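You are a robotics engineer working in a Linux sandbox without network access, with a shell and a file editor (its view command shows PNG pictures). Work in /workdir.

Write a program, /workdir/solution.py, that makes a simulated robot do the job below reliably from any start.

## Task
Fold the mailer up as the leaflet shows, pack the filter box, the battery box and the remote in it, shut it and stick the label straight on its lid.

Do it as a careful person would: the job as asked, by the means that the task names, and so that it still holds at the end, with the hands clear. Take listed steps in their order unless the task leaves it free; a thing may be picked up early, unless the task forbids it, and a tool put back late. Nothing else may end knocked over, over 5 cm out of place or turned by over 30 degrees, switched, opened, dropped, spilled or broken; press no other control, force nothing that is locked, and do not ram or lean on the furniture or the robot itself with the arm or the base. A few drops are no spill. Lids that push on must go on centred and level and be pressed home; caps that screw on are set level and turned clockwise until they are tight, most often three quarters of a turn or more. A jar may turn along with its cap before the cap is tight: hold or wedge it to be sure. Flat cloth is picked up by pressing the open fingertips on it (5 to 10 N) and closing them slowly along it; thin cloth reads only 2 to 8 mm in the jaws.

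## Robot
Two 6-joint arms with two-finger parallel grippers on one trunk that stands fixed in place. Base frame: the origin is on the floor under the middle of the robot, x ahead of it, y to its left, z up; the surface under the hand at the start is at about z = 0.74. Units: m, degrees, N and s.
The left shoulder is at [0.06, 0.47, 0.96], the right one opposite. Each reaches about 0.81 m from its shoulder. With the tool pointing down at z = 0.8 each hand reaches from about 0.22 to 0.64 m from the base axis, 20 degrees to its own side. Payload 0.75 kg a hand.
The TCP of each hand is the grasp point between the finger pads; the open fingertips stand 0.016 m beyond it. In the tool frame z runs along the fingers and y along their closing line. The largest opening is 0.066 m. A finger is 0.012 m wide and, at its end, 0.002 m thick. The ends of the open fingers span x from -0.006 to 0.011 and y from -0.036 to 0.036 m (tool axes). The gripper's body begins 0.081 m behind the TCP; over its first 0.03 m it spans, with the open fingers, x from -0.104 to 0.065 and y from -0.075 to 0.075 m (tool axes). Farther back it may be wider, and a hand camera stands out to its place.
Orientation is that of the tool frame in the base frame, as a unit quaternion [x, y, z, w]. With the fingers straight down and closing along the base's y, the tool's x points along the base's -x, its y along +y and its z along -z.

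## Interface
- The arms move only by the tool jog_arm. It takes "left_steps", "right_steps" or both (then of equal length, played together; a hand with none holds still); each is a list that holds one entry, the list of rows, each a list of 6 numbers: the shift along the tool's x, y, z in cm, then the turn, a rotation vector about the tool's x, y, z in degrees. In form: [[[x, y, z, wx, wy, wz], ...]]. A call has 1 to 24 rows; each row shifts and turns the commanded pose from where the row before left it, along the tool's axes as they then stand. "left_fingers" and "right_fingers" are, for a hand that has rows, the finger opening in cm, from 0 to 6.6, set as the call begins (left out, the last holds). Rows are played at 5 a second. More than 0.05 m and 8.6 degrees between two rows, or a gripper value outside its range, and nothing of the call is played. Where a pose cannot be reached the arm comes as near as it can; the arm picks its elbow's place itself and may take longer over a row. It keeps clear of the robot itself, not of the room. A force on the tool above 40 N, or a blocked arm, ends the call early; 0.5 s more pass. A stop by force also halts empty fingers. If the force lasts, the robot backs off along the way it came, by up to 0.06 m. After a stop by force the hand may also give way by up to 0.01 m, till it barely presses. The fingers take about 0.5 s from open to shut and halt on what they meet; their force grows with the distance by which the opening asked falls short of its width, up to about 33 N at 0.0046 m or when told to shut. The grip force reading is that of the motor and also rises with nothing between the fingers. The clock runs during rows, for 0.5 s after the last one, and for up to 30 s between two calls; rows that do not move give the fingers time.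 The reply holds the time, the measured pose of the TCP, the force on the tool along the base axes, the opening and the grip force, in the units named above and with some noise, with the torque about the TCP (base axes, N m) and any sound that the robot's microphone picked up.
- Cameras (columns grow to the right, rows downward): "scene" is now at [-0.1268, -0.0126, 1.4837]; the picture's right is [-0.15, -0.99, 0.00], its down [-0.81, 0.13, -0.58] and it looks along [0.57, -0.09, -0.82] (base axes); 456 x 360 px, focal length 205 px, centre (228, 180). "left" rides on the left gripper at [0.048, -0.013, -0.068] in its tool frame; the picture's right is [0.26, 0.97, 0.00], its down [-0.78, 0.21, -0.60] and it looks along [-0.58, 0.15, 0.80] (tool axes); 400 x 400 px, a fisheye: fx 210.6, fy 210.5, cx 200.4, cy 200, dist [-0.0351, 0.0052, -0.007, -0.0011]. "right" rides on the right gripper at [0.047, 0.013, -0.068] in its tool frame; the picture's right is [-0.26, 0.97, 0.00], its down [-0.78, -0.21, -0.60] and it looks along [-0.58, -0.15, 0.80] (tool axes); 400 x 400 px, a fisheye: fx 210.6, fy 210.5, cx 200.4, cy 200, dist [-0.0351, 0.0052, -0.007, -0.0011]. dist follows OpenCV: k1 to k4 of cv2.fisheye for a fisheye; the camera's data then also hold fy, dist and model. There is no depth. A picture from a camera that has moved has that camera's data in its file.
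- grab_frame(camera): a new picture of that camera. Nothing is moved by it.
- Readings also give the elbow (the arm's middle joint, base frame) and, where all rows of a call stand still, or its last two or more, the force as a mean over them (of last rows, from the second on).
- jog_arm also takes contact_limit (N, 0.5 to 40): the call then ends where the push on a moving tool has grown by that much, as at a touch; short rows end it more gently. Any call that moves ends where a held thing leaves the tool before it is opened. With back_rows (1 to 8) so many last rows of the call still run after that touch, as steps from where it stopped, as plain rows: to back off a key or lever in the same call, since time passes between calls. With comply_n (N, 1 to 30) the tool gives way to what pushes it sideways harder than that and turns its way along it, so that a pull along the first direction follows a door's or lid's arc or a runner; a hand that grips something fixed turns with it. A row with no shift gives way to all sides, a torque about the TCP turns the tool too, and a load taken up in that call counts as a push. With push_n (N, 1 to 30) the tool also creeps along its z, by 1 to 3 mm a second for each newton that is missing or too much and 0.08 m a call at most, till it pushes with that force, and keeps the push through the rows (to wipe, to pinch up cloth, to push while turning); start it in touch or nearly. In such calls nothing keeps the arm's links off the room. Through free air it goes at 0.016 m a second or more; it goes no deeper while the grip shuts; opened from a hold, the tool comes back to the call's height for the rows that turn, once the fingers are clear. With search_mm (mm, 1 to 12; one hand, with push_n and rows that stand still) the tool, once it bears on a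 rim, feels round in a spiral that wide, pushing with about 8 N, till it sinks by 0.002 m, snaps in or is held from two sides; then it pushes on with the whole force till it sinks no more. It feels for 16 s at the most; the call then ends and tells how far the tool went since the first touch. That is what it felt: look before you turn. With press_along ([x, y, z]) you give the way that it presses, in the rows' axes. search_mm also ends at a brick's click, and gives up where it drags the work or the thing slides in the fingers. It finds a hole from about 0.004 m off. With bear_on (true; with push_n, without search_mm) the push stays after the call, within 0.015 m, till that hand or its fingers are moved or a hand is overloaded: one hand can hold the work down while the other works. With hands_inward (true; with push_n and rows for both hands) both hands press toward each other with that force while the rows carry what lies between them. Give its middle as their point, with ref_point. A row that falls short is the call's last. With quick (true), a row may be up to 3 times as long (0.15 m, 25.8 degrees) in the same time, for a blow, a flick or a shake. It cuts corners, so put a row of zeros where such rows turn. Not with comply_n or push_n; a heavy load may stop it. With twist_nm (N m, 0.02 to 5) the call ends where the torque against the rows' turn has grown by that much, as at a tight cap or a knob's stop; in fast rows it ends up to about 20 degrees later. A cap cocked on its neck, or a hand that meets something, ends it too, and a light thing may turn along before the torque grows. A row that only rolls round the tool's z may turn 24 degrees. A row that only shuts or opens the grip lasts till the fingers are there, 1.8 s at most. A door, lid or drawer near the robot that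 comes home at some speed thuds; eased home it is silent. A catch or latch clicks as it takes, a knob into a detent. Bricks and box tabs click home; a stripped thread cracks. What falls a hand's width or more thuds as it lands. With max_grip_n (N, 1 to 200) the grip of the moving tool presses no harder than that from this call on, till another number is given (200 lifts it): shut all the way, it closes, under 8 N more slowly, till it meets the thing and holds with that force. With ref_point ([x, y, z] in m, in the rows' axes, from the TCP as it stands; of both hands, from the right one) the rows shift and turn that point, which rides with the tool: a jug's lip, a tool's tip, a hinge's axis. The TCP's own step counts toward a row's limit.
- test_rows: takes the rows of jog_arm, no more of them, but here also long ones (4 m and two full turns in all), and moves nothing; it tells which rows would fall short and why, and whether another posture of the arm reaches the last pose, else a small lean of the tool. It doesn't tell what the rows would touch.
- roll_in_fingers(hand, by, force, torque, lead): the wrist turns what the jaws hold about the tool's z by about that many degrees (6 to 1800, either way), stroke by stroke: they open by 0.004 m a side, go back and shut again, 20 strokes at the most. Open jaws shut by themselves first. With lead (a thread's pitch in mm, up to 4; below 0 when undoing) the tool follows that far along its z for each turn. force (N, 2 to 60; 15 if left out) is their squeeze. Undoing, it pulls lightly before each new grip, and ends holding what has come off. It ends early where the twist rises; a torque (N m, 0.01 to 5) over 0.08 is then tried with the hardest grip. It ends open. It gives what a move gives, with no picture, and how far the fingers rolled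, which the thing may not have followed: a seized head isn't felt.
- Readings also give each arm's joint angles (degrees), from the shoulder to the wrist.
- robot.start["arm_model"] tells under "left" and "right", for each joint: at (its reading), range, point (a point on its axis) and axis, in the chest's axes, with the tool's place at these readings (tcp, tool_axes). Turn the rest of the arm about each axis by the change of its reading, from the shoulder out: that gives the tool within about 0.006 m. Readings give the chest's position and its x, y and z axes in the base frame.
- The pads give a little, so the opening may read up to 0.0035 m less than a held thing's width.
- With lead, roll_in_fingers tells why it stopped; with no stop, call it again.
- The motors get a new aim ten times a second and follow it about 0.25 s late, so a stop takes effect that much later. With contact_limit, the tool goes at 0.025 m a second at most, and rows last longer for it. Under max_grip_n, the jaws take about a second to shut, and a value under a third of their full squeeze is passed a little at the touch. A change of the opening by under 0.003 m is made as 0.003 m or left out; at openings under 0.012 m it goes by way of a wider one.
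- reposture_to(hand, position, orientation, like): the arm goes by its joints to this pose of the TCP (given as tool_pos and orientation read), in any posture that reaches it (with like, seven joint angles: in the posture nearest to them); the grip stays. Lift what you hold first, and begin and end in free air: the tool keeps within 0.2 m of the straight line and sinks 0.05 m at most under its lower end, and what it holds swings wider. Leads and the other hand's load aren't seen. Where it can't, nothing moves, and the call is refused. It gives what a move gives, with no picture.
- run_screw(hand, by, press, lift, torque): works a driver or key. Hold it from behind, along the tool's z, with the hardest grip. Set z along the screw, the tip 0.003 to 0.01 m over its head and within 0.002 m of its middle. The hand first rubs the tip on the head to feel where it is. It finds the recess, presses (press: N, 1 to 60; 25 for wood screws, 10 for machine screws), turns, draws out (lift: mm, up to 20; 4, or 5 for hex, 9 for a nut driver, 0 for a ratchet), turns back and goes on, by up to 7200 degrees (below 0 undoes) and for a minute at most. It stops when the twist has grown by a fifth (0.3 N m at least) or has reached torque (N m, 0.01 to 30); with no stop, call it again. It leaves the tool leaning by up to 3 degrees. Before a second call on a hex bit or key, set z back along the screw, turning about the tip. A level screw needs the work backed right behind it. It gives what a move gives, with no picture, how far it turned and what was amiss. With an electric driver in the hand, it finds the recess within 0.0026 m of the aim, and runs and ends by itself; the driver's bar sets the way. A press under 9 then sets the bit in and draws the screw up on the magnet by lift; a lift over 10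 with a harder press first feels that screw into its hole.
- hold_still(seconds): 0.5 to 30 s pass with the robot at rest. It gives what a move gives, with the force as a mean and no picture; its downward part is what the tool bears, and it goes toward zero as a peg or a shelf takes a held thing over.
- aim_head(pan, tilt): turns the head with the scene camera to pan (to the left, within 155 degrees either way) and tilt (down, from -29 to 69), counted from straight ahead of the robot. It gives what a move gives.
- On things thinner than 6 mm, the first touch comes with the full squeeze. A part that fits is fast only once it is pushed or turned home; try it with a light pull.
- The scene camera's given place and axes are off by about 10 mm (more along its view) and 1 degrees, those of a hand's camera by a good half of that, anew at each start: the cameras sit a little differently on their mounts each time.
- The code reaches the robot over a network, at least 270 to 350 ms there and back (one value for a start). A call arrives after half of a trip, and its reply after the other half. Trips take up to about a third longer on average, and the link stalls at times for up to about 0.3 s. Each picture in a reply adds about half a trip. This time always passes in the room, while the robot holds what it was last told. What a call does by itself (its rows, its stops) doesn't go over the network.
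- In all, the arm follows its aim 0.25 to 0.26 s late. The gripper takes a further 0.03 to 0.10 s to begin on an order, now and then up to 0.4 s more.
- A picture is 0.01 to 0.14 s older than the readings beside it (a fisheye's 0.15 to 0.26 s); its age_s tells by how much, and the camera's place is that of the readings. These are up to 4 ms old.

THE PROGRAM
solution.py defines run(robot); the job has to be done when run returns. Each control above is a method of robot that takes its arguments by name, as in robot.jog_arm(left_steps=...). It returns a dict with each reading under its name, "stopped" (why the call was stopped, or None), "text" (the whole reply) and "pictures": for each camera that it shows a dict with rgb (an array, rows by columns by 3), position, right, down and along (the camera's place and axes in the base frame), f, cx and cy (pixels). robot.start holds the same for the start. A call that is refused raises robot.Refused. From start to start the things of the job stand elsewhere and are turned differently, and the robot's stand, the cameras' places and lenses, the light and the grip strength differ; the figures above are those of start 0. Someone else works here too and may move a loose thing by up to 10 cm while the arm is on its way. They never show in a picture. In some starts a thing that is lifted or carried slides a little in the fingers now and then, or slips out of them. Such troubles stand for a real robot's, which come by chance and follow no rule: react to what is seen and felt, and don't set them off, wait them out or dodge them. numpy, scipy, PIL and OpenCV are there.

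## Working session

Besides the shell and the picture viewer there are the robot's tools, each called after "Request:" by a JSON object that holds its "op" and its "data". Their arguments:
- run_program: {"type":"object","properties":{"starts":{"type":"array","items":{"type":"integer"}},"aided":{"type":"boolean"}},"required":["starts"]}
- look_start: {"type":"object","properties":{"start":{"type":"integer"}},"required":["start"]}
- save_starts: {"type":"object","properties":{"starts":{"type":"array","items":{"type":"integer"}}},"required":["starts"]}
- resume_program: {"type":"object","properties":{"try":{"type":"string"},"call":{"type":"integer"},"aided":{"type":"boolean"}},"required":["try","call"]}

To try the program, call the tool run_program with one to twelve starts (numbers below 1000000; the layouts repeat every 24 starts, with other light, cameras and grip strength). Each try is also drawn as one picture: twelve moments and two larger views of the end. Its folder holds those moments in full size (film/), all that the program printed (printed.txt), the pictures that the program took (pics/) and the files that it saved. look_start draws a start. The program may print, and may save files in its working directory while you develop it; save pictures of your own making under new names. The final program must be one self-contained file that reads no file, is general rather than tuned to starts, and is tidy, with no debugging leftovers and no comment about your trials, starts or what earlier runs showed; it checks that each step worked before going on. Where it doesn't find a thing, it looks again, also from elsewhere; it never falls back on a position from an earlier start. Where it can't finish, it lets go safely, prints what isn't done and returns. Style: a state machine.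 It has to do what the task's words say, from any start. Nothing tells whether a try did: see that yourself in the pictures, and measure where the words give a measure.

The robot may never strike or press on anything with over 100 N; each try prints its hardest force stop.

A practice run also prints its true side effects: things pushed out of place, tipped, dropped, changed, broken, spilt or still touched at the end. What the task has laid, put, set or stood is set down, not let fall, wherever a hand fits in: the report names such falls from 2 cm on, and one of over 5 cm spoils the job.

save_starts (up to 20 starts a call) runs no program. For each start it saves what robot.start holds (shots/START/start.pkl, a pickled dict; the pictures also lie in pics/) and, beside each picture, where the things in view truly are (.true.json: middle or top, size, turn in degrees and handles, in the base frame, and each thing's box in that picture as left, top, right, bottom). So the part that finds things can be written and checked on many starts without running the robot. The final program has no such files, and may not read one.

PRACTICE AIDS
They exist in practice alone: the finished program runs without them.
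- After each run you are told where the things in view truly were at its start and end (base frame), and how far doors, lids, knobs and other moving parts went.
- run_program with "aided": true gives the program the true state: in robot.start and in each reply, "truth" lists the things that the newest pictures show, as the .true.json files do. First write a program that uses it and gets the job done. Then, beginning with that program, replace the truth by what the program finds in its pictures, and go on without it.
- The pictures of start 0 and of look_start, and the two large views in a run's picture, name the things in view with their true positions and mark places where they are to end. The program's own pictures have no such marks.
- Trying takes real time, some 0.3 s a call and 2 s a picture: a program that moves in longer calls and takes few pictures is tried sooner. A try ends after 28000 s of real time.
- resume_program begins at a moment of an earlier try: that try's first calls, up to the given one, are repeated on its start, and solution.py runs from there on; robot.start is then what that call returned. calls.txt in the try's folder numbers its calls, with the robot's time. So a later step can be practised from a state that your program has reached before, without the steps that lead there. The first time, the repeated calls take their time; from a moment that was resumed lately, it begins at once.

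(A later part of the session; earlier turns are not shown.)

```bash
cd /workdir; grep -E "^(Trying|Standing|EXC|   !|== end)" runs/074_start*/out.txt | grep -v "heard: click" | sed 's/runs.074_start//; s/.out.txt//' | cut -c1-170
```

```text
11:   ! roll_side stopped in row 2 (left hand): the held thing left the tool; the commanded pose is now the measured one
11:   ! fold_wings/sweep stopped in row 5 (left hand): the held thing left the tool; the commanded pose is now the measured one
11:   ! shut_lid stopped in row 22 (right hand): the held thing left the tool; the commanded pose is now the measured one
11:== end call 666 t1440
15:   ! roll_side stopped in row 2 (left hand): the held thing left the tool; the commanded pose is now the measured one
15:   ! roll_side stopped in row 2 (left hand): the held thing left the tool; the commanded pose is now the measured one
15:   ! roll_side stopped in row 2 (left hand): the held thing left the tool; the commanded pose is now the measured one
15:   ! roll_side stopped in row 2 (right hand): the held thing left the tool; the commanded pose is now the measured one
15:   ! roll_side stopped in row 2 (right hand): the held thing left the tool; the commanded pose is now the measured one
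15:== end call 652 t1442
16:   ! roll_side stopped in row 2 (left hand): the held thing left the tool; the commanded pose is now the measured one
16:   ! roll_side stopped in row 2 (left hand): the held thing left the tool; the commanded pose is now the measured one
16:   ! roll_side stopped in row 2 (right hand): the held thing left the tool; the commanded pose is now the measured one
16:   ! roll_side stopped in row 2 (right hand): the held thing left the tool; the commanded pose is now the measured one
16:Trying to pick up the remote: the fingers missed the remote.
16:Trying to pick up the remote: the fingers missed the remote.
16:Trying to pick up the remote: the fingers missed the remote.
16:== end call 537 t1116
19:   ! roll_side stopped in row 2 (left hand): the held thing left the tool; the commanded pose is now the measured one
19:   ! roll_side stopped in row 2 (left hand): the held thing left the tool; the commanded pose is now the measured one
19:   ! roll_side stopped in row 2 (right hand): the held thing left the tool; the commanded pose is now the measured one
19:== end call 648 t1392
20:   ! lift_front_wall stopped in row 14 (left hand): the force on the tool passed its limit at 40 N (the readings are from after the stop); the commanded pose is now th
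20:Trying to lift the front wall: an arm was stopped: stopped in row 14 (left hand): the force on the tool passed its limit at 40 N (the readings are from after the stop)
20:   ! roll_side stopped in row 2 (left hand): the held thing left the tool; the commanded pose is now the measured one
20:   ! roll_side stopped in row 2 (left hand): the held thing left the tool; the commanded pose is now the measured one
20:   ! roll_side stopped in row 2 (left hand): the held thing left the tool; the commanded pose is now the measured one
20:   ! roll_side stopped in row 2 (right hand): the held thing left the tool; the commanded pose is now the measured one
20:== end call 676 t1441
22:   ! shut_lid stopped in row 23 (right hand): the held thing left the tool; the commanded pose is now the measured one
22:== end call 638 t1364
23:   ! lift_front_wall stopped in row 15 (right hand): the force on the tool passed its limit at 40 N (the readings are from after the stop); the commanded pose is now t
23:Trying to lift the front wall: an arm was stopped: stopped in row 15 (right hand): the force on the tool passed its limit at 40 N (the readings are from after the stop
23:   ! roll_side stopped in row 2 (left hand): the held thing left the tool; the commanded pose is now the measured one
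23:   ! roll_side stopped in row 2 (left hand): the held thing left the tool; the commanded pose is now the measured one
23:   ! roll_side stopped in row 2 (right hand): the held thing left the tool; the commanded pose is now the measured one
23:   ! roll_side stopped in row 2 (right hand): the held thing left the tool; the commanded pose is now the measured one
23:Trying to shut the lid: the lid panel did not stay folded.
23:== end call 705 t1563
3:Trying to square the blank: the blank did not follow the fingers.
3:Trying to square the blank: the blank did not follow the fingers.
3:   ! roll_side stopped in row 2 (left hand): the held thing left the tool; the commanded pose is now the measured one
3:   ! roll_side stopped in row 2 (left hand): the held thing left the tool; the commanded pose is now the measured one
3:   ! roll_side stopped in row 2 (right hand): the held thing left the tool; the commanded pose is now the measured one
3:   ! roll_side stopped in row 2 (right hand): the held thing left the tool; the commanded pose is now the measured one
3:Trying to shut the lid: the lid panel did not stay folded.
3:== end call 756 t1664
4:   ! lift_front_wall stopped in row 13 (right hand): the force on the tool passed its limit at 40 N (the readings are from after the stop); the commanded pose is now th
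4:Trying to lift the front wall: an arm was stopped: stopped in row 13 (right hand): the force on the tool passed its limit at 40 N (the readings are from after the stop)
4:Trying to lift the front wall: the blank has been moved.
4:   ! square_blank stopped in row 6 (right hand): the force on the tool passed its limit at 40 N (the readings are from after the stop); the commanded pose is now the me
4:Trying to square the blank: an arm was stopped: stopped in row 6 (right hand): the force on the tool passed its limit at 40 N (the readings are from after the stop); th
4:   ! square_blank/trace_together stopped in row 6 (right hand): the force on the tool passed its limit at 53 N (the readings are from after the stop); the commanded pos
4:Trying to square the blank: an arm was stopped: stopped in row 6 (right hand): the force on the tool passed its limit at 53 N (the readings are from after the stop); th
4:   ! square_blank/trace_together stopped in row 5 (right hand): the force on the tool passed its limit at 55 N (the readings are from after the stop); the commanded pos
4:Trying to square the blank: an arm was stopped: stopped in row 5 (right hand): the force on the tool passed its limit at 55 N (the readings are from after the stop); th
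4:== end call 169 t392
5:   ! lift_front_wall stopped in row 13 (right hand): the force on the tool passed its limit at 40 N (the readings are from after the stop); the commanded pose is now th
5:Trying to lift the front wall: an arm was stopped: stopped in row 13 (right hand): the force on the tool passed its limit at 40 N (the readings are from after the stop)
5:Trying to lift the front wall: the blank has been moved.
5:   ! square_blank/swing stopped in row 1 (right hand): the force on the tool passed its limit at 50 N (the readings are from after the stop); the commanded pose is now 
5:Trying to square the blank: an arm was stopped: stopped in row 1 (right hand): the force on the tool passed its limit at 50 N (the readings are from after the stop); th
5:   ! square_blank/swing stopped in row 1 (right hand): the force on the tool passed its limit at 50 N (the readings are from after the stop); the commanded pose is now 
5:Trying to square the blank: an arm was stopped: stopped in row 1 (right hand): the force on the tool passed its limit at 50 N (the readings are from after the stop); th
5:   ! square_blank/swing stopped in row 1 (right hand): the force on the tool passed its limit at 50 N (the readings are from after the stop); the commanded pose is now 
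5:Trying to square the blank: an arm was stopped: stopped in row 1 (right hand): the force on the tool passed its limit at 50 N (the readings are from after the stop); th
5:== end call 150 t377
7:   ! lift_front_wall stopped in row 19 (left hand): the force on the tool passed its limit at 40 N (the readings are from after the stop); the commanded pose is now the
7:Trying to lift the front wall: an arm was stopped: stopped in row 19 (left hand): the force on the tool passed its limit at 40 N (the readings are from after the stop);
7:   ! roll_side stopped in row 2 (left hand): the held thing left the tool; the commanded pose is now the measured one
7:   ! roll_side stopped in row 2 (left hand): the held thing left the tool; the commanded pose is now the measured one
7:== end call 649 t1425
9:Trying to shut the lid: the lid panel did not stay folded.
9:== end call 738 t1539
```

```bash
cd /workdir; ls; wc -l src/*.py; cat dev/build; cat dev/mr; cat solution.py
```

```text
dev
keep
pics
runs
shots
solution.py
src
start0
tools
viz
  128 src/1_geometry.py
  287 src/2_arms.py
  113 src/3_mailer.py
  395 src/4_vision.py
  128 src/5_things.py
  185 src/6_bench.py
  504 src/7_job.py
 1740 total
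#!/bin/bash
cat /workdir/src/[0-9]*.py > /workdir/dev/main.py
#!/bin/bash
# mr [run,start,call] < body
/workdir/dev/build
{ cat <<F
import sys; sys.path.insert(0,'/workdir/dev')
from rec import *
def run(robot): session(robot,body,${1:+(}${1:-None}${1:+)})
def body(j):
F
sed 's/^/    /'; } > /workdir/solution.py
import sys; sys.path.insert(0,'/workdir/dev')
from rec import *
def run(robot): session(robot,body,None)
def body(j):
    verbose(j,'peel_label')
    go(j,tries=3)
```

```bash
cd /workdir; cat src/7_job.py
```

```text
# ---------------------------------------------------------------------------------------------
# The job
# ---------------------------------------------------------------------------------------------

BOARD_Z, FEEDER_Z = TABLE_Z + 8, TABLE_Z + 75
GENTLE_GRIP = 8
LABEL_SEAT = at(0, -10, 64.3)

# Where each thing goes in the mailer, and how the hand tilts and leans to clear lid and walls.
Seat = namedtuple("Seat", "size looks_right x y tilt lean")
SEATS = {"filter box": Seat((58, 50, 16), looks_yellow, -3, -34, 12, -9),
         "battery box": Seat((36, 56, 17), looks_orange, 26, 26, 27, 4),
         "remote": Seat((38, 54, 17), looks_dark, -16, 26, 3, 4)}


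def label_grip(slope, peel=0):
    """The pose, on the label, of the hand that holds its near left corner bent up."""
    return about((0, 15, 0), rx(peel)) @ at(-8, 32) @ ry(slope) @ at(-9) @ tool(-25, 90, -90)


class Job(Bench):
    """The steps of the job. Each raises Trouble unless it has seen or felt that it worked."""

    def __init__(self, robot):
        super().__init__(robot)
        self.goods = {name: Block(name, seat.size, BOARD_Z + seat.size[2], seat.looks_right)
                      for name, seat in SEATS.items()}
        self.label = Block("label", (70, 90, 0), FEEDER_Z, looks_white)

    def calibrate(self):
        """Look at the flat blank from many sides, to learn the arms and the cameras."""
        views = self.eyes.take(*Eyes.CAMERAS)
        for hand in HANDS:
            self.watch(hand)
        views += self.eyes.take(*Eyes.CAMERAS)
        for hand, s in SIDE.items():
            for x, y, z, azimuth, tilt, roll in (
                    (380, 150, 880, 0, 18, 90), (430, 110, 860, -90, 70, 0), (400, 60, 830, -90, 45, 0),
                    (380, 50, 830, -90, 40, -90), (360, 30, 840, -90, 24, -180),
                    (380, 70, 830, 0, -15, -90)):
                self.arms.swing(hand, at(x, s * y - 20, z) @ tool(s * azimuth, tilt, s * roll))
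                views += self.eyes.take(hand)
            self.watch(hand)
        self.box.search(views)
        self.eyes.calibrate(views, self.box)
        self.room = Room(views, self.box)

    def blank_is_square(self):
        return close_to(self.box.pose, self.room.place(400, -20, {}), 35, 14)

    def square_blank(self):
        """Drag the blank with a finger of each hand until it lies square before the robot."""
        goal = self.room.place(400, -20, {})
        spots = grid(range(-90 if self.box.angle["front"] < 5 else -30, 200, 15), range(-60, 61, 15))
        spots = np.vstack([spots, grid((-25, 0, 25), (-120, -105, 105, 120))])
        spots = np.column_stack([spots, np.full(len(spots), 2)])
        touch = {}
        for hand, s in SIDE.items():
            cost = sum(norm(apply(pose, spots) - (390, pose[1, 3] + 120 * s, BASE_Z), axis=1) ** 2
                       for pose in (self.box.pose, goal))
            touch[hand] = (at(*spots[cost.argmin()]) @ rz(-heading(self.box.pose) / 2)
                           @ tool(-70 * s, 20, -90 * s))
            self.arms.swing(hand, self.box.pose @ at(z=70) @ touch[hand], gap=OPEN)
        self.check_place()
        above = {hand: [at(z=70) @ touch[hand]] for hand in HANDS}
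        for hand in HANDS:
            self.trace(hand, *above[hand], at(z=10) @ touch[hand], gap=0)
            self.way_out[hand] = 70
        self.trace_together({hand: [touch[hand], pressing(touch[hand], 6)] for hand in HANDS}, step=4)
        way = self.room.way(self.box.pose, goal, {})
        self.arms.move_together({hand: [pressing(place @ touch[hand], 6) for place in way]
                                 for hand in HANDS}, step=5)
        self.box.pose = goal
        self.trace_together({hand: [touch[hand]] + above[hand] for hand in HANDS})
        for hand in HANDS:
            self.way_out[hand] = 0
            self.watch(hand)
        self.look()
        require(self.blank_is_square(), "the blank did not follow the fingers")

    def lift_front_wall(self):
        """Crack the front crease: one fingertip stands on the base, the other lifts the edge."""
        require(self.blank_is_square(), "the blank has been moved", Undone)
        if self.box.angle["front"] > 12:
            return
        y = np.clip(-90 - self.box.pose[1, 3], -72, -35)

        def at_edge(shift, z):
            return at(-114 + shift, y, z) @ tool(0, 6, 90) @ at(y=OPEN / 2)

        def pivoted(angle, z=HALF_CARD):
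            return at(-48, y, z) @ tool(0, 2 - angle, 90) @ at(y=-OPEN / 2)

        self.press(LEFT, at(-20, y + 85, 2.5) @ tool(-90, 45, -90), 12)
        self.approach(RIGHT, at_edge(-5, 6), 30, OPEN)
        self.trace(RIGHT, at_edge(-5, -HALF_CARD), pressing(at_edge(-5, -HALF_CARD), 2),
                   pressing(at_edge(4, -HALF_CARD), 2, 4), step=2)
        pushed = (inv(self.box.pose) @ self.arms.pose(RIGHT) - at_edge(0, 0))[0, 3]
        self.box.pose = self.box.pose @ at(pushed)
        self.trace(RIGHT, pressing(pivoted(0), 3, 2), pressing(pivoted(0), 22, 4))
        require(self.arms.fingers(RIGHT, 0, force=15) > 45, "the fingers missed the front edge")
        self.trace(RIGHT, *[pressing(pivoted(angle), 22, 5) for angle in range(3, 49, 3)])
        self.trace(RIGHT, pivoted(48), pivoted(48, 20), pivoted(10, 60), gap=OPEN, max_grip_n=200)
        self.trace(LEFT, self.aim(LEFT), at(0, 50, 40) @ self.aim(LEFT))
        self.confirm("front", 18, 12)
        for hand in HANDS:
            self.withdraw(hand)

    def fold_front_wall(self):
        """Push the lifted front wall up and far over, so that it springs back to upright."""
        require(self.blank_is_square() and self.box.angle["front"] > 8, "the blank has been moved", Undone)
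        presser = at(15, 45, 2.5) @ tool(-90, 45, -90)

        def pushing(angle):
            radius, height = (61.5, 16) if angle < 78 else (np.interp(angle, (78, 130), (45.5, 52)), 0)
            contact = apply(at(-WALL_X, -30) @ ry(angle), (-radius, 0, -HALF_CARD))
            return at(*contact) @ rx(8) @ tool(0, 12, 90) @ at(0, OPEN / 2, height)

        self.press(LEFT, presser, 20, 60)
        start = self.box.angle["front"]
        self.approach(RIGHT, at(-6) @ pushing(start), 60, OPEN)
        self.trace(RIGHT, *[pressing(pushing(angle), 0, 3 * sin(angle + 30))
                            for angle in np.arange(start, 136, 6)], step=5)
        self.trace(RIGHT, pressing(pushing(143), 3), pressing(pushing(152), 14), step=5)
        self.arms.wait(8)
        self.trace(RIGHT, *map(pushing, range(140, 69, -10)))
        for hand in HANDS:
            self.withdraw(hand)
            self.watch(hand)
        for side in SIDE:
            self.box.expect(f"{side} front ear", -12)
        self.confirm("front", 83, 72)

    def fold_back_wall(self):
        """Take the back wall by its left ear and turn it far over, so that it stays upright."""
        turn = tool(-115, 90, -90)

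        def on_ear(angle):
            angles = {"back": angle, "left back ear": np.interp(angle, (20, 80, 115, 141), (45, 0, 0, -25))}
            return fold(np.eye(4), angles)["left back ear"] @ at(88, 100) @ turn

        def scooping(y):
            return at(88, y, 38) @ rx(45) @ turn

        self.hold(RIGHT, "front")
        place = self.room.place(360, 0, self.box.angle)
        self.slide(RIGHT, place @ rz(5 - place[1, 3] / 12))
        self.arms.swing(LEFT, moved_to(self.box.pose @ scooping(0), self.home(LEFT)), True, gap=OPEN)
        start = self.box.angle["back"]
        if start < 35:
            start, down, grip = 10, self.tip_up(RIGHT, 24, 6), at(z=36 * sin(start)) @ scooping(96)
        else:
            down, grip = self.aim(RIGHT), on_ear(start)
        self.trace(LEFT, at(y=69) @ grip @ at(z=-30), step=25)
        self.way_out[LEFT] = 70
        self.trace(LEFT, at(y=69) @ grip, grip)
        self.pinch(LEFT, "back ear")
        self.trace_together({LEFT: [on_ear(start)], RIGHT: [down]})
        self.trace(LEFT, *map(on_ear, np.linspace(start, 90, 17)[1:]))
        self.withdraw(RIGHT, 30)
        self.watch(RIGHT)
        self.trace(LEFT, *map(on_ear, range(96, 145, 4)))
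        self.arms.wait(8)
        self.trace(LEFT, *map(on_ear, range(136, 83, -4)))
        self.withdraw(LEFT, 30)
        self.watch(LEFT)
        self.box.expect("front", 83, 4)
        self.box.expect("left back ear", 0)
        self.confirm("back", 80, 65)

    def fold_ear(self, side, wall):
        """Fold an ear in, while the other hand keeps its wall from giving way."""
        name, s = f"{side} {wall} ear", SIDE[side]
        self.bring(OTHER[side], "lid" if name == "left back ear" else "front", 30 - 40 * s)
        if wall == "front":
            out = self.sweep(side, name, -72, tool(-90 * s, 48), 30, 20, 33, distance=60)
        else:
            out = self.sweep(side, name, 78, tool(-90 * s, 62), 30, 13, 33)
        self.trace(side, *out, gap=33)
        self.withdraw(side)
        self.confirm(name, 100, 80)

    def raise_side(self, side):
        """Get a finger under a side of the blank, raise its outer wall and bend the rest inward."""
        s, holder = SIDE[side], OTHER[side]
        turn = tool(-72 * s, 46)

        def finger(y, z):
            return at(-20, s * y, z) @ turn

        def raising(angle):
            return finger(WALL_Y + 112 * cos(angle) + 3 * sin(angle), 112 * sin(angle) - 3 * cos(angle))

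        def bending(angle):
            return finger(WALL_Y - 49 * sin(angle) + 3 * cos(angle), 63 + 49 * cos(angle) + 3 * sin(angle))

        self.bring(holder, "front", 30 - 40 * s)
        self.approach(side, finger(240, 90), 30, 0)
        down = self.tip_up(holder, 40, 12)
        self.trace(side, finger(230, 62), finger(198, 62))
        self.trace_together({side: [raising(34)] * 2, holder: [down, pressing(down, 8)]})
        self.trace(side, *map(raising, range(40, 91, 5)), *map(bending, range(10, 101, 10)))
        self.arms.wait(4)
        self.way_out[side] = 70
        self.withdraw(side)
        self.trace(holder, pressing(down, 3))
        self.arms.clicks = 0
        self.box.expect(f"{side} top", 47)
        self.box.expect(f"{side} inner", 5)
        self.confirm(f"{side} outer", 50, 30)

    def roll_side(self, side):
        """Roll the inner wall down over the ears, and work it home till its tab clicks.

        An ear holds the inner wall up unless the ear's own wall stands upright.
        """
        s, holder = SIDE[side], OTHER[side]

        def inner_finger(y, z, gap, lean=0):
            return at(0, s * y, z) @ rx(-s * lean) @ at(y=s * gap / 2) @ tool(0, 16, 180)

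        if self.arms.clicks:
            self.expect_side(side, 90, 80, 99, 1)
            return
        self.bring(holder, "lid" if side == LEFT else "front", 30 - 20 * s)
        self.approach(side, inner_finger(128, 105, 58, 22), 50, 58)
        self.way_out[side] = 80
        self.trace(side, *[inner_finger(y, z, 58, lean) for y, z, lean in (
            (110, 95, 22), (86, 67, 22), (70, 67, 22), (56, 68, 20), (40, 65, 16))])
        for angle in range(10, 91, 10):
            radius, lean = np.interp(angle, (0, 30, 60, 90), (43, 47, 55, 46)), max(16 - angle / 4, 0)
            y = 81.4 - radius * cos(angle) - HALF_CARD * sin(angle)
            gap = (np.interp(angle, (0, 60, 90), (97, 96, 90.2)) - y) / cos(lean)
            self.trace(side, inner_finger(y, 63 - radius * sin(angle) + 2 * cos(angle), gap, lean), gap=gap)
        self.box.expect(f"{side} inner", 60)
        require(5 < self.arms.fingers(side, 0) < 14, f"the {side} inner wall slipped away")
        self.expect_side(side, 90, 80, 99, 1)
        high, low = inner_finger(77, 28, 16), inner_finger(77, 12, 16)
        for attempt in range(4):
            if self.arms.clicks:
                break
            self.trace(side, low, low, high, gap=16, max_grip_n=200)
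            if attempt:
                self.arms.fingers(side, 0, force=7)
                self.hold(holder, "front" if self.holding[holder] == "lid" else "lid")
            self.arms.fingers(side, 0, force=10)
            self.trace(side, pressing(high, 4), pressing(low, 4), step=3)
            self.trace(side, low, low, low, gap=0, max_grip_n=200)
        if not self.arms.clicks:
            self.expect_side(side, 52, 50, 65, 10)
            raise Trouble(f"the {side} wall did not click home")
        self.withdraw(side, 30)
        self.look()

    def expect_side(self, side, outer, top, inner, doubt):
        angles = {"outer": outer, "top": top, "inner": inner, "front ear": 90, "back ear": 90}
        for name, angle in angles.items():
            self.box.expect(f"{side} {name}", angle, doubt)

    def is_packed(self, name):
        x, y, _ = (inv(self.box.pose) @ self.goods[name].pose)[:3, 3]
        return abs(x) < WALL_X - 10 and abs(y) < WALL_Y - 15

    def grip_for(self, name):
        """The pose of the hand that holds a thing, in the thing's frame."""
        tilt = SEATS[name].tilt
        return at(6 * sin(tilt), 0, 4 * sin(tilt) - 13) @ tool(0, tilt, 180)

    def pick_up(self, name):
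        """Take one of the things to be packed in the left hand."""
        thing, grip = self.goods[name], self.grip_for(name)
        self.stand_back()
        self.find(LEFT, thing)
        if self.is_packed(name):
            return
        if 0 < thing.pose[1, 3] - self.box.pose[1, 3] < 245:
            self.bring(RIGHT, "lid", thing.pose[1, 3] - 260)
        card = self.box.surface(self.box.pose)

        def cost(turns):
            pose = thing.pose @ rz(turns.sum()) @ grip
            return (sum(awkwardness(LEFT, at(z=z) @ pose, card) for z in (0, 160))
                    + 0.5 * abs(turns[1]) - pose[0, 0])

        turned = rz(min(grid((0, 180), range(-15, 16, 3)), key=cost).sum()) @ grip
        self.arms.swing(LEFT, at(z=160) @ thing.pose @ turned, False)
        for height in (90, 35):
            self.arms.move(LEFT, at(z=height) @ thing.pose @ turned)
            self.way_out[LEFT] = 100
            require(thing.fit(self.eyes.take(LEFT), thing.pose, 3) > 0.25, f"the {name} has been moved")
        self.arms.move(LEFT, at(z=22) @ thing.pose @ turned, thing.pose @ turned, step=5)
        gap = self.arms.fingers(LEFT, 0, GENTLE_GRIP)
        if abs(gap - thing.size[1]) > 5:
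            self.arms.fingers(LEFT, OPEN)
            raise Trouble(f"the fingers missed the {name}")
        self.carrier, self.way_out[LEFT] = LEFT, 0
        self.arms.move(LEFT, at(z=160) @ thing.pose @ turned, step=15)

    def check_load(self, name):
        if self.arms.gap(LEFT) < 12:
            self.carrier = None
            raise Undone(f"the {name} slipped out of the fingers")

    def pack(self, name):
        """Set the carried thing down in its place on the mailer's floor."""
        if not self.carrier:
            require(self.is_packed(name), f"the {name} is not in the mailer", Undone)
            return
        thing, seat, grip = self.goods[name], SEATS[name], self.grip_for(name)
        height = HALF_CARD + thing.size[2] + thing.size[1] / 2 * abs(sin(seat.lean))
        place = at(seat.x, seat.y, height) @ rx(seat.lean)
        above = at(-12, 0, 80) @ place
        if self.holding[RIGHT] or not close_to(self.box.pose, self.room.place(365, 30, self.box.angle), 25, 10):
            self.arms.swing(LEFT, moved_to(self.arms.aim[LEFT].pose, self.home(LEFT) + (0, 90, 0)))
            self.bring(RIGHT, "lid", 30)
            self.let_go()
            self.watch(RIGHT)
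        self.arms.swing(LEFT, moved_to(self.box.pose @ place @ grip, self.home(LEFT)), False)
        self.trace(LEFT, above @ grip, step=15)
        views = self.check_place()
        self.check_load(name)
        if thing.fit(views, self.arms.pose(LEFT) @ inv(grip)) > 0.25:
            grip = at(-(inv(self.arms.pose(LEFT) @ inv(grip)) @ thing.pose)[0, 3]) @ grip
        self.way_out[LEFT] = 80
        self.trace(LEFT, at(z=60) @ place @ grip, at(z=12) @ place @ grip)
        self.trace(LEFT, place @ grip, step=3)
        self.check_load(name)
        self.arms.fingers(LEFT, thing.size[1] + 6, GENTLE_GRIP)
        self.carrier = None
        self.trace(LEFT, at(z=60) @ place @ grip, above @ grip)
        self.way_out[LEFT] = 0
        views = self.look()
        seen = thing.fit(views, self.box.pose @ at(seat.x, seat.y, HALF_CARD + thing.size[2]))
        require(seen > 0.15 and self.is_packed(name), f"the {name} is not in the mailer", Undone)
        self.withdraw(LEFT, OPEN)

    def fold_tuck(self):
        """Fold the tuck flap in, while the left hand holds the lid upright."""
        self.bring(LEFT, "lid", 0, 15)
        self.trace(RIGHT, *self.sweep(RIGHT, "tuck", -25, tool(90, 35, 180), 42, 12, 60, 10, 55, 34), gap=60)
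        self.withdraw(RIGHT)
        self.watch(RIGHT)
        self.confirm("tuck", 60, 35)

    def fold_wings(self):
        """Fold the lid's wings in. The hand that pinches the first holds the lid for the second."""
        self.bring(LEFT, "lid", 0, 15)
        ways_out = {RIGHT: self.sweep(RIGHT, "right wing", 165, tool(90, 75), 38, 25, 56, 8)}
        self.box.expect("right wing", 172)
        self.withdraw(LEFT, 20)
        ways_out[LEFT] = self.sweep(LEFT, "left wing", 165, tool(-90, 75), 38, 25, 56, 8, squeeze=14)
        for side in HANDS:
            self.trace(side, *ways_out[side], gap=56)
            self.withdraw(side)
            self.watch(side)
            self.box.expect(f"{side} wing", 97)
        for side in HANDS:
            self.confirm(f"{side} wing", 97, 80)

    def shut_lid(self):
        """Swing the lid down with one finger, while the other guides the tuck flap inside."""
        gap = 36

        def astride(angle, back, lean, clear=0):
            contact = apply(at(WALL_X, 5, 62.8) @ ry(-angle), (HALF_CARD + clear, 0, 99.5 - back))
            return at(*contact) @ ry(-lean) @ tool(90, 17) @ at(6, gap / 2)

        def closing(angle, clear=0):
            return astride(angle, np.interp(angle, (0, 45, 68, 90), (14, 30, 30, 10)),
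                           np.interp(angle, (0, 45, 68, 90), (0, 12, 35, 5)), clear)

        self.press(LEFT, at(15, 85, 65) @ tool(-90, 35, -90), 22, 50)
        start = np.clip(self.box.angle["lid"], 0, 50)
        self.approach(RIGHT, at(z=14) @ closing(start, 8), 40, gap)
        self.trace(RIGHT, closing(start, 6), *map(closing, np.linspace(start, 90, 24)), step=5)
        self.box.expect("lid", 90)
        self.trace(RIGHT, pressing(closing(90), 20))
        self.arms.wait(2)
        self.trace(RIGHT, closing(90), at(z=50) @ closing(90))
        self.stand_back()
        for name in ("tuck", "left wing", "right wing"):
            self.box.expect(name, 95, 0.3)
        self.confirm("lid", 90, 84)

    def peel_label(self):
        """Pinch a corner of the label where it juts out of the feeder, and peel it off sideways."""
        label = self.label
        self.find(RIGHT, label)
        if label.pose[0, 0] < 0:
            label.pose = label.pose @ rz(180)

        def lower_finger(x, z, gap=OPEN):
            return label.pose @ at(x, 0, z) @ label_grip(70 - 10 * gap / OPEN) @ at(y=-gap / 2)

        self.arms.swing(RIGHT, lower_finger(-25, 45))
        require(label.fit(self.eyes.take(RIGHT), label.pose) > 0.2, "the label has been moved")
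        self.way_out[RIGHT] = 40
        self.arms.move(RIGHT, lower_finger(-27, -5), lower_finger(-19.5, -22), lower_finger(-14, -10), step=4)
        for x, z, gap in ((-11, -7, 44), (-8, -4, 22), (0, 0, 0)):
            self.arms.move(RIGHT, *[lower_finger(x, z, gap)] * 3, gap=gap)
        peeling = ((1, 70, 0), (2, 73, 12), (2, 75, 24), (35, 75, 24))
        self.arms.move(RIGHT, *[label.pose @ at(z=z) @ label_grip(*turns) for z, *turns in peeling], step=2)
        self.arms.move(RIGHT, label.pose @ at(30, 0, 110) @ label_grip(70), step=6)
        self.carrier, self.way_out[RIGHT] = RIGHT, 0

    def lay_label(self):
        """Lay the label on the lid, far edge first, and hold it down while the fingers let go."""
        slope, droop = 45, 5
        presser = LABEL_SEAT @ at(22, 29, 1) @ tool(-138, 42)

        def laying(angle):
            return at(47 - 47 * cos(angle), 0, 47 * sin(angle)) @ label_grip(slope)

        self.arms.swing(RIGHT, self.box.pose @ LABEL_SEAT @ at(0, -40, 50) @ laying(slope))
        self.trace(RIGHT, LABEL_SEAT @ at(z=20) @ laying(slope))
        self.arms.swing(LEFT, self.box.pose @ at(40, 50, 70) @ presser, gap=OPEN)
        views = self.check_place()
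        hanging = self.arms.pose(RIGHT) @ inv(at(2) @ label_grip(0)) @ about((-12, 0, 0), ry(droop))
        if self.label.fit(views, hanging, tilt_doubt=3) < 0.15:
            self.carrier = None
            raise Undone("the label is not in the fingers")
        seat = LABEL_SEAT @ inv(level(inv(hanging) @ self.label.pose))
        self.trace(RIGHT, *[seat @ at(z=z) @ laying(slope) for z in (20, 0)],
                   *[seat @ laying(angle) for angle in range(slope, -4, -6)], step=3)
        self.trace(LEFT, at(z=25) @ presser, gap=0)
        self.trace(LEFT, presser, pressing(presser, 18), step=4)
        self.trace(RIGHT, *[seat @ at(3) @ laying(0)] * 3, gap=8)
        self.carrier = None
        self.trace(RIGHT, seat @ at(-28) @ laying(0), step=2)
        self.trace(RIGHT, seat @ at(-28, -20, 70) @ laying(0))
        self.withdraw(RIGHT)
        self.watch(RIGHT)
        self.trace(LEFT, presser, at(z=30) @ presser)

    def press_label(self):
        """Press the label on all over, and see that it lies straight on the shut lid."""
        for x, y in grid((24, 0, -24), (30, 0, -30)):
            spot = LABEL_SEAT @ at(x, y, 1) @ tool(-115, 42)
            self.trace(LEFT, at(z=12) @ spot, spot, pressing(spot, 10), pressing(spot, 10), spot,
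                       at(z=12) @ spot, gap=0)
        self.stand_back()
        views = self.look()
        seat = self.box.pose @ LABEL_SEAT
        seen = self.label.fit(views, seat)
        require(seen > 0.15 and close_to(self.label.pose, seat, 20, 8), "the label does not lie straight")


# ---------------------------------------------------------------------------------------------
# The state machine
# ---------------------------------------------------------------------------------------------

ATTEMPTS = 4
State = namedtuple("State", "name action arguments panels", defaults=((), ()))
STATES = [
    State("find the blank", Job.calibrate),
    State("square the blank", Job.square_blank),
    State("lift the front wall", Job.lift_front_wall, (), ["front"]),
    State("fold the front wall", Job.fold_front_wall, (), ["front"]),
    State("fold the back wall", Job.fold_back_wall, (), ["back"]),
    *[state for side in HANDS for state in (
        State(f"fold the {side} back ear", Job.fold_ear, (side, "back"), [f"{side} back ear"]),
        State(f"fold the {side} front ear", Job.fold_ear, (side, "front"), [f"{side} front ear"]),
        State(f"raise the {side} wall", Job.raise_side, (side,), [f"{side} outer"]),
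        State(f"roll the {side} wall in", Job.roll_side, (side,)))],
    *[state for name in SEATS for state in (
        State(f"pick up the {name}", Job.pick_up, (name,)),
        State(f"pack the {name}", Job.pack, (name,)))],
    State("fold the tuck flap", Job.fold_tuck, (), ["tuck"]),
    State("fold the wings", Job.fold_wings, (), ["left wing", "right wing"]),
    State("shut the lid", Job.shut_lid, (), ["lid"]),
    State("peel the label off", Job.peel_label),
    State("lay the label on the lid", Job.lay_label),
    State("press the label on", Job.press_label),
]


def transition(job, index, failures):
    """Run one state and return the next: onward if it worked, else the same or the one before."""
    state = STATES[index]
    try:
        state.action(job, *state.arguments)
        return index + 1
    except Trouble as trouble:
        print(f"Trying to {state.name}: {trouble}.")
        failures[index] += 1
        following = index - isinstance(trouble, Undone)
    try:
        job.stand_back()
        if job.room:
            job.look(*state.panels)
    except Trouble as trouble:
        print(f"Standing back: {trouble}.")
    return following


def run(robot):
    job = Job(robot)
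    index, failures = 0, Counter()
    while index < len(STATES) and failures[index] < ATTEMPTS:
        index = transition(job, index, failures)
    if index < len(STATES):
        print("Not done:", "; ".join(state.name for state in STATES[index:]))
    else:
        print("The mailer is folded, packed, shut and labelled.")
```

```bash
cd /workdir; cat src/1_geometry.py src/2_arms.py
```

```text
"""Fold a mailer box, pack three things in it, shut it and stick a label on its lid.

Lengths are in mm, angles in degrees and forces in N. A pose is a 4 x 4 matrix, and the pose
of a hand is that of the point midway between its fingertips.
"""
import copy
import itertools
import math
import re
from collections import Counter, namedtuple
from functools import lru_cache

import cv2
import numpy as np
from numpy.linalg import inv, norm
from scipy.spatial import ConvexHull
from scipy.spatial.transform import Rotation

# ---------------------------------------------------------------------------------------------
# Geometry
# ---------------------------------------------------------------------------------------------

LEFT, RIGHT = HANDS = ("left", "right")
SIDE = {LEFT: 1, RIGHT: -1}
OTHER = {LEFT: RIGHT, RIGHT: LEFT}
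TABLE_Z = 740.0


def cos(angle):
    return math.cos(math.radians(angle))


def sin(angle):
    return math.sin(math.radians(angle))


def at(x=0.0, y=0.0, z=0.0):
    return np.array([[1, 0, 0, x], [0, 1, 0, y], [0, 0, 1, z], [0, 0, 0, 1.0]])


def rx(angle):
    c, s = cos(angle), sin(angle)
    return np.array([[1, 0, 0, 0], [0, c, -s, 0], [0, s, c, 0], [0, 0, 0, 1]])


def ry(angle):
    c, s = cos(angle), sin(angle)
    return np.array([[c, 0, s, 0], [0, 1, 0, 0], [-s, 0, c, 0], [0, 0, 0, 1]])


def rz(angle):
    c, s = cos(angle), sin(angle)
    return np.array([[c, -s, 0, 0], [s, c, 0, 0], [0, 0, 1, 0], [0, 0, 0, 1]])


def motion(six):
    """The pose given by a shift and a rotation vector."""
    pose = at(*six[:3])
    pose[:3, :3] = cv2.Rodrigues(np.radians(np.asarray(six[3:], float)))[0]
    return pose


def difference(start, end):
    """The shift and rotation vector that lead from one pose to another, in the first's axes."""
    step = inv(start) @ end
    return np.r_[step[:3, 3], np.degrees(Rotation.from_matrix(step[:3, :3]).as_rotvec())]


def close_to(pose, other, distance, angle):
    change = difference(pose, other)
    return norm(change[:3]) < distance and norm(change[3:]) < angle


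def about(point, turn):
    return at(*point) @ turn @ inv(at(*point))


def apply(pose, points):
    return np.asarray(points) @ pose[:3, :3].T + pose[:3, 3]


def moved_to(pose, point):
    """The pose with its orientation kept and its origin at the point."""
    return at(*(point - pose[:3, 3])) @ pose


def heading(pose):
    return math.degrees(math.atan2(pose[1, 0], pose[0, 0]))


def level(pose):
    """What is left of a pose without its height and its tilt."""
    return at(*pose[:2, 3]) @ rz(heading(pose))


def unit(vectors):
    return vectors / (norm(vectors, axis=-1, keepdims=True) + 1e-12)


def dot(a, b):
    return (a * b).sum(-1)


def grid(*axes):
    return np.array(list(itertools.product(*axes)), float)


def tool(azimuth, tilt, roll=0):
    """A hand that points toward an azimuth, tilted from straight down.

    With no roll the fingers close along a level line and the camera is underneath.
    """
    return rz(azimuth) @ ry(180 - tilt) @ rz(roll)


class Trouble(Exception):
    """A step did not go as it should."""


class Undone(Trouble):
    """What the step before had done no longer holds."""


def require(condition, complaint, kind=Trouble):
    if not condition:
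        raise kind(complaint)


# ---------------------------------------------------------------------------------------------
# Arms
# ---------------------------------------------------------------------------------------------

UPPER_ARM, FOREARM = 305.8, 300.0
TCP_TO_TIP = at(3, 0, 16)
WRIST_TO_TIP = ry(90) @ at(z=199.8) @ TCP_TO_TIP
JOINT_MIN = np.array([-170, -100, 38, -168, -100, -168])
JOINT_MAX = np.array([170, 67, 170, 168, 120, 168])
FRICTION = np.array([0.16, 0.4, 0.28, 0.14, 0.2, 0.18])      # degrees that a joint trails its aim
FRICTION_PER_NM = np.array([0, 0.1, 0.05, 0, 0, 0])
SAG_PER_NM = np.array([0.3, 0.17, 0.1, 0.5, 0.3, 0.5])
STAND_CORNER = np.array([200, 845])                          # x and z just clear of the stand's edge
OPEN = 66

Waypoint = namedtuple("Waypoint", "pose force joints", defaults=(np.zeros(3), None))


def pressing(pose, down, ahead=0.0):
    """A waypoint at which the fingertips push with the given force."""
    return Waypoint(pose, np.array([ahead, 0.0, -down]))


def shoulder(hand):
    return np.array([60.0, 470.0 * SIDE[hand], 960.0])


def chain(hand, q):
    """The hand's pose, the joints' axes and a point on each axis."""
    s = -SIDE[hand]
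    upper = at(*shoulder(hand)) @ rz(s * q[0]) @ ry(q[1] - 78.77)
    fore = upper @ at(UPPER_ARM) @ ry(q[2] - 11.23)
    wrist = fore @ at(FOREARM) @ rx(s * q[3]) @ ry(q[4])
    axes = np.array([(0, 0, s), upper[:3, 1], upper[:3, 1], s * fore[:3, 0], wrist[:3, 1],
                     s * wrist[:3, 0]])
    points = np.array([link[:3, 3] for link in (upper, upper, fore, wrist, wrist, wrist)])
    return wrist @ rx(s * q[5]) @ WRIST_TO_TIP, axes, points


def postures(hand, pose):
    """The joint angles that reach a pose, with the wrist bent down and with it bent up."""
    s = -SIDE[hand]
    wrist = pose @ inv(WRIST_TO_TIP)
    line = wrist[:3, 3] - shoulder(hand)
    reach = min(norm(line), UPPER_ARM + FOREARM - 1)
    azimuth = math.degrees(math.atan2(line[1], line[0]))
    rise = math.asin(line[2] / norm(line))
    excess = UPPER_ARM ** 2 - FOREARM ** 2
    upper = math.degrees(rise + math.acos((reach ** 2 + excess) / (2 * UPPER_ARM * reach)))
    fore = math.degrees(rise - math.acos((reach ** 2 - excess) / (2 * FOREARM * reach)))
    m = inv(rz(azimuth) @ ry(-fore)) @ wrist
    return [np.r_[s * azimuth, 78.77 - upper, 11.23 + upper - fore,
                  np.degrees([s * math.atan2(bend * m[1, 0], -bend * m[2, 0]),
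                              bend * math.acos(np.clip(m[0, 0], -1, 1)),
                              s * math.atan2(bend * m[0, 1], bend * m[0, 2])])]
            for bend in (1, -1)]


def follow(hand, start, goal):
    """Joint angles near `start` that reach the goal; at a joint's limit its turn gives way."""
    q = np.array(start, float)
    limited = np.zeros(6, bool)
    for _ in range(12):
        pose, axes, points = chain(hand, q)
        limited |= (q < JOINT_MIN) | (q > JOINT_MAX)
        limit = np.where(q - JOINT_MIN < JOINT_MAX - q, JOINT_MIN, JOINT_MAX)
        slopes = np.vstack([0.3 * np.cross(axes, pose[:3, 3] - points).T, axes.T,
                            0.08 * np.eye(6), np.diag(100.0 * limited)])
        errors = np.r_[0.3 * np.degrees(goal[:3, 3] - pose[:3, 3]),
                       pose[:3, :3] @ difference(pose, goal)[3:],
                       0.08 * (start - q), 100.0 * limited * (limit - q)]
        step = np.linalg.lstsq(slopes, errors, rcond=None)[0]
        q += step * min(1, 15 / (abs(step).max() + 1e-9))
        if abs(step).max() < 0.003:
            break
    return q


def torques(hand, q, force=(0, 0, 0)):
    """The joint torques (N m) of the arm's weight, and those that a push of the tips takes."""
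    pose, axes, points = chain(hand, q)
    root, elbow, wrist = points[1:4]
    masses = ((1, 0.8, root + 0.68 * (elbow - root)), (2, 0.32, elbow + 0.35 * (wrist - elbow)),
              (3, 0.41, elbow + 0.84 * (wrist - elbow)), (4, 0.11, wrist + 47 * pose[:3, 2]),
              (5, 0.65, wrist + 100 * pose[:3, 2] - 10 * pose[:3, 0]))
    moments = sum(mass * (centre - points) * (np.arange(6) <= link)[:, None]
                  for link, mass, centre in masses)
    return (dot(axes, np.cross(moments, (0, 0, -9.81))) / 1000,
            dot(axes, np.cross(pose[:3, 3] - points, force)) / 1000)


@lru_cache(maxsize=None)
def hand_parts(gap):
    """Convex hulls round the fingers, their rail, the camera, the bracket and the wrist."""
    fingers = [np.vstack([grid((-width, width), (s * gap / 2, s * (gap / 2 + thickness)), (z,))
                          for width, thickness, z in ((6, 2, 0), (26, 27, -62), (20, 27, -96))])
               for s in (1, -1)]
    body = [grid((-27, 21), (-77, 77), (-96, -126)), grid((21, 62), (-22, 22), (-88, -121)),
            grid((-118, -27), (-24, 24), (-106, -166)), grid((-33, 27), (-30, 30), (-126, -231))]
    return [ConvexHull(corners) for corners in fingers + body]


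def awkwardness(hand, pose, obstacles):
    """How far a pose takes the joints past their limits, or the hand into the stand or the points."""
    q = postures(hand, pose)[0]
    parts = hand_parts(OPEN)
    corners = apply(pose, np.vstack([hull.points for hull in parts]))
    local = np.column_stack([apply(inv(pose), obstacles), np.ones(len(obstacles))])
    excesses = [*(JOINT_MIN - q), *(q - JOINT_MAX), 12 - q[4],
                3 * (STAND_CORNER - corners[:, ::2]).min(axis=1).max(),
                max((-local @ hull.equations.T).min(axis=1).max() for hull in parts)]
    return np.maximum(np.add(excesses, 3), 0).sum()


def rows_between(start, end, step):
    """How many rows it takes to go smoothly from one waypoint to the next."""
    change = difference(start.pose, end.pose)
    return 1 + int(max(norm(change[:3]) / step, norm(change[3:]) / 5,
                       norm(end.force - start.force) / 3))


class Arms:
    """Moves the fingertips along paths, making up for the joints' offsets, sag and friction."""

    def __init__(self, robot):
        self.robot = robot
        self.reading = robot.start
        self.clicks = 0
        self.offset = {hand: np.zeros(6) for hand in HANDS}
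        self.drift = {hand: np.zeros(6) for hand in HANDS}
        self.effort = {hand: np.zeros(6) for hand in HANDS}
        self.commanded = {}
        self.aim = {}
        for hand in HANDS:
            self.settle(hand)

    def call(self, name, **arguments):
        try:
            reply = getattr(self.robot, name)(**arguments)
        except self.robot.Refused as refusal:
            raise Trouble(f"{name} was refused: {refusal}") from refusal
        self.clicks += bool(re.search("heard.*click", reply.get("text", "")))
        if "left_tool_pos" in reply:
            self.reading = reply
        return reply

    def joints(self, hand):
        """The joint angles as read, sharpened by the finer reading of the tool's position."""
        q = np.delete(self.reading[hand + "_joint angles"], 2)
        pose, axes, points = chain(hand, q)
        tcp = (pose @ inv(TCP_TO_TIP))[:3, 3]
        slopes = np.radians(np.cross(axes, tcp - points).T)
        return q + np.linalg.pinv(slopes) @ (1000 * np.array(self.reading[hand + "_tool_pos"]) - tcp)

    def pose(self, hand):
        return chain(hand, self.joints(hand) + self.offset[hand])[0]

    def gap(self, hand):
        return 1000 * self.reading[hand + "_finger_gap"]

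    def reposture(self, hand, q):
        tcp = chain(hand, q)[0] @ inv(TCP_TO_TIP)
        self.call("reposture_to", hand=hand, position=(tcp[:3, 3] / 1000).tolist(),
                  orientation=Rotation.from_matrix(tcp[:3, :3]).as_quat().tolist(),
                  like=np.insert(q, 2, 0).tolist())
        self.commanded[hand] = tcp

    def settle(self, hand):
        """Command the hand to stay where it is, which makes its commanded pose known."""
        q = self.joints(hand)
        self.aim[hand] = Waypoint(self.pose(hand))
        try:
            self.reposture(hand, q - SAG_PER_NM * torques(hand, q)[0])
        except Trouble:
            self.commanded[hand] = chain(hand, q)[0] @ inv(TCP_TO_TIP)

    def joint_commands(self, hand, path):
        """What the soft joints have to be told so that the hand follows the waypoints."""
        commands = []
        previous = self.joints(hand)
        for waypoint in path:
            q = waypoint.joints
            if q is None:
                q = follow(hand, previous + self.offset[hand], waypoint.pose)
            q = q - self.offset[hand]
            weight, effort = torques(hand, q, waypoint.force)
            travel = q - previous + 0.05 * (effort - self.effort[hand])
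            self.effort[hand] = effort
            self.drift[hand] = np.clip(self.drift[hand] + travel / 0.03, -1, 1)
            load = weight - effort
            lead = self.drift[hand] * (FRICTION + FRICTION_PER_NM * abs(load)) - SAG_PER_NM * load
            if not commands:
                commands.append(previous + lead)
            commands.append(q + lead)
            previous = q
        return commands

    def tcp_commands(self, paths):
        """The TCP's commanded poses, one a row, with rows added wherever a joint turns fast."""
        commands = {hand: self.joint_commands(hand, path) for hand, path in paths.items()}
        counts = 1 + np.max([[max(abs(b - a).max() / 10,
                                  norm(difference(chain(hand, a)[0], chain(hand, b)[0])[3:]) / 6)
                              for a, b in zip(qs, qs[1:])]
                             for hand, qs in commands.items()], axis=0).astype(int)
        poses = {}
        for hand, qs in commands.items():
            legs = [np.linspace(a, b, n + 1)[1:] for a, b, n in zip(qs, qs[1:], counts)]
            poses[hand] = [chain(hand, q)[0] @ inv(TCP_TO_TIP) for q in np.vstack([qs[0], *legs])]
        return poses

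    def play(self, paths, gap=None, **options):
        """Play equally long lists of waypoints, one list for each hand that moves."""
        remaining = self.tcp_commands(paths)
        while any(remaining.values()):
            arguments = dict(options)
            for hand, poses in remaining.items():
                stretch = [self.commanded[hand]] + poses[:24]
                rows = np.array([difference(a, b) for a, b in zip(stretch, stretch[1:])])
                arguments[hand + "_steps"] = [(rows / (10, 10, 10, 1, 1, 1)).tolist()]
                if gap is not None:
                    arguments[hand + "_fingers"] = min(float(gap), OPEN) / 10
            reply = self.call("jog_arm", **arguments)
            self.commanded.update({hand: poses[:24][-1] for hand, poses in remaining.items()})
            played = 24
            if reply["stopped"] or "out of reach" in reply["text"]:
                resting = {hand: [self.aim[hand]] for hand in HANDS if hand not in paths}
                for hand in HANDS:
                    self.settle(hand)
                slipped = re.search(r"stopped in row (\d+).*left the tool", reply["text"])
                require(slipped, f"an arm was stopped: {reply['stopped'] or 'out of reach'}")
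                if resting:
                    self.move_together(resting)
                played = max(int(slipped.group(1)) - 2, 1)
            remaining = {hand: poses[played:] for hand, poses in remaining.items()}
        self.aim.update({hand: path[-1]._replace(joints=None) for hand, path in paths.items()})

    def move_together(self, routes, step=20, **options):
        """Go straight from pose to pose, `step` mm a row; the hands reach each pose together."""
        paths = {hand: [] for hand in routes}
        starts = [self.aim[hand] for hand in routes]
        for goals in zip(*routes.values()):
            ends = [goal if isinstance(goal, Waypoint) else Waypoint(goal) for goal in goals]
            count = max(rows_between(start, end, step) for start, end in zip(starts, ends))
            for hand, start, end in zip(routes, starts, ends):
                change = difference(start.pose, end.pose)
                paths[hand] += [Waypoint(start.pose @ motion(share * change),
                                         start.force + share * (end.force - start.force))
                                for share in np.linspace(0, 1, count + 1)[1:]]
            starts = ends
        self.play(paths, **options)

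    def move(self, hand, *route, **options):
        self.move_together({hand: route}, **options)

    def fingers(self, hand, gap, force=200):
        """Set the fingers' gap with the hand at rest, and return the gap that they reach."""
        rows = 3 if force == 200 else 7
        self.play({hand: [self.aim[hand]] * rows}, gap=gap, max_grip_n=force)
        return self.gap(hand)

    def swing(self, hand, goal, wrist_up=None, **options):
        """Go straight to a pose through free air, turning the wrist joint by joint."""
        down, up = postures(hand, goal)
        if wrist_up is None:
            wrist_up = abs(down[3]) > 125 or abs(down[5]) > 170
        first, last = self.joints(hand) + self.offset[hand], up if wrist_up else down
        if first[4] * last[4] < 0:
            self.reposture(hand, last - self.offset[hand])
            self.play({hand: [Waypoint(goal)]}, **options)
            return
        start = self.aim[hand]
        count = max(int(abs(last - first).max() / 6) + 1, rows_between(start, Waypoint(goal), 25))
        path = []
        for q, tip in zip(np.linspace(first, last, count + 1)[1:],
                          np.linspace(start.pose[:3, 3], goal[:3, 3], count + 1)[1:]):
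            for _ in range(4):
                pose, axes, points = chain(hand, q)
                slopes = np.cross(axes, pose[:3, 3] - points)[:3].T
                q[:3] += np.degrees(np.linalg.solve(slopes, tip - pose[:3, 3]))
                q[2] = max(q[2], 30)
            path.append(Waypoint(chain(hand, q)[0], joints=q))
        self.play({hand: path}, **options)

    def wait(self, seconds):
        self.call("hold_still", seconds=seconds)
```

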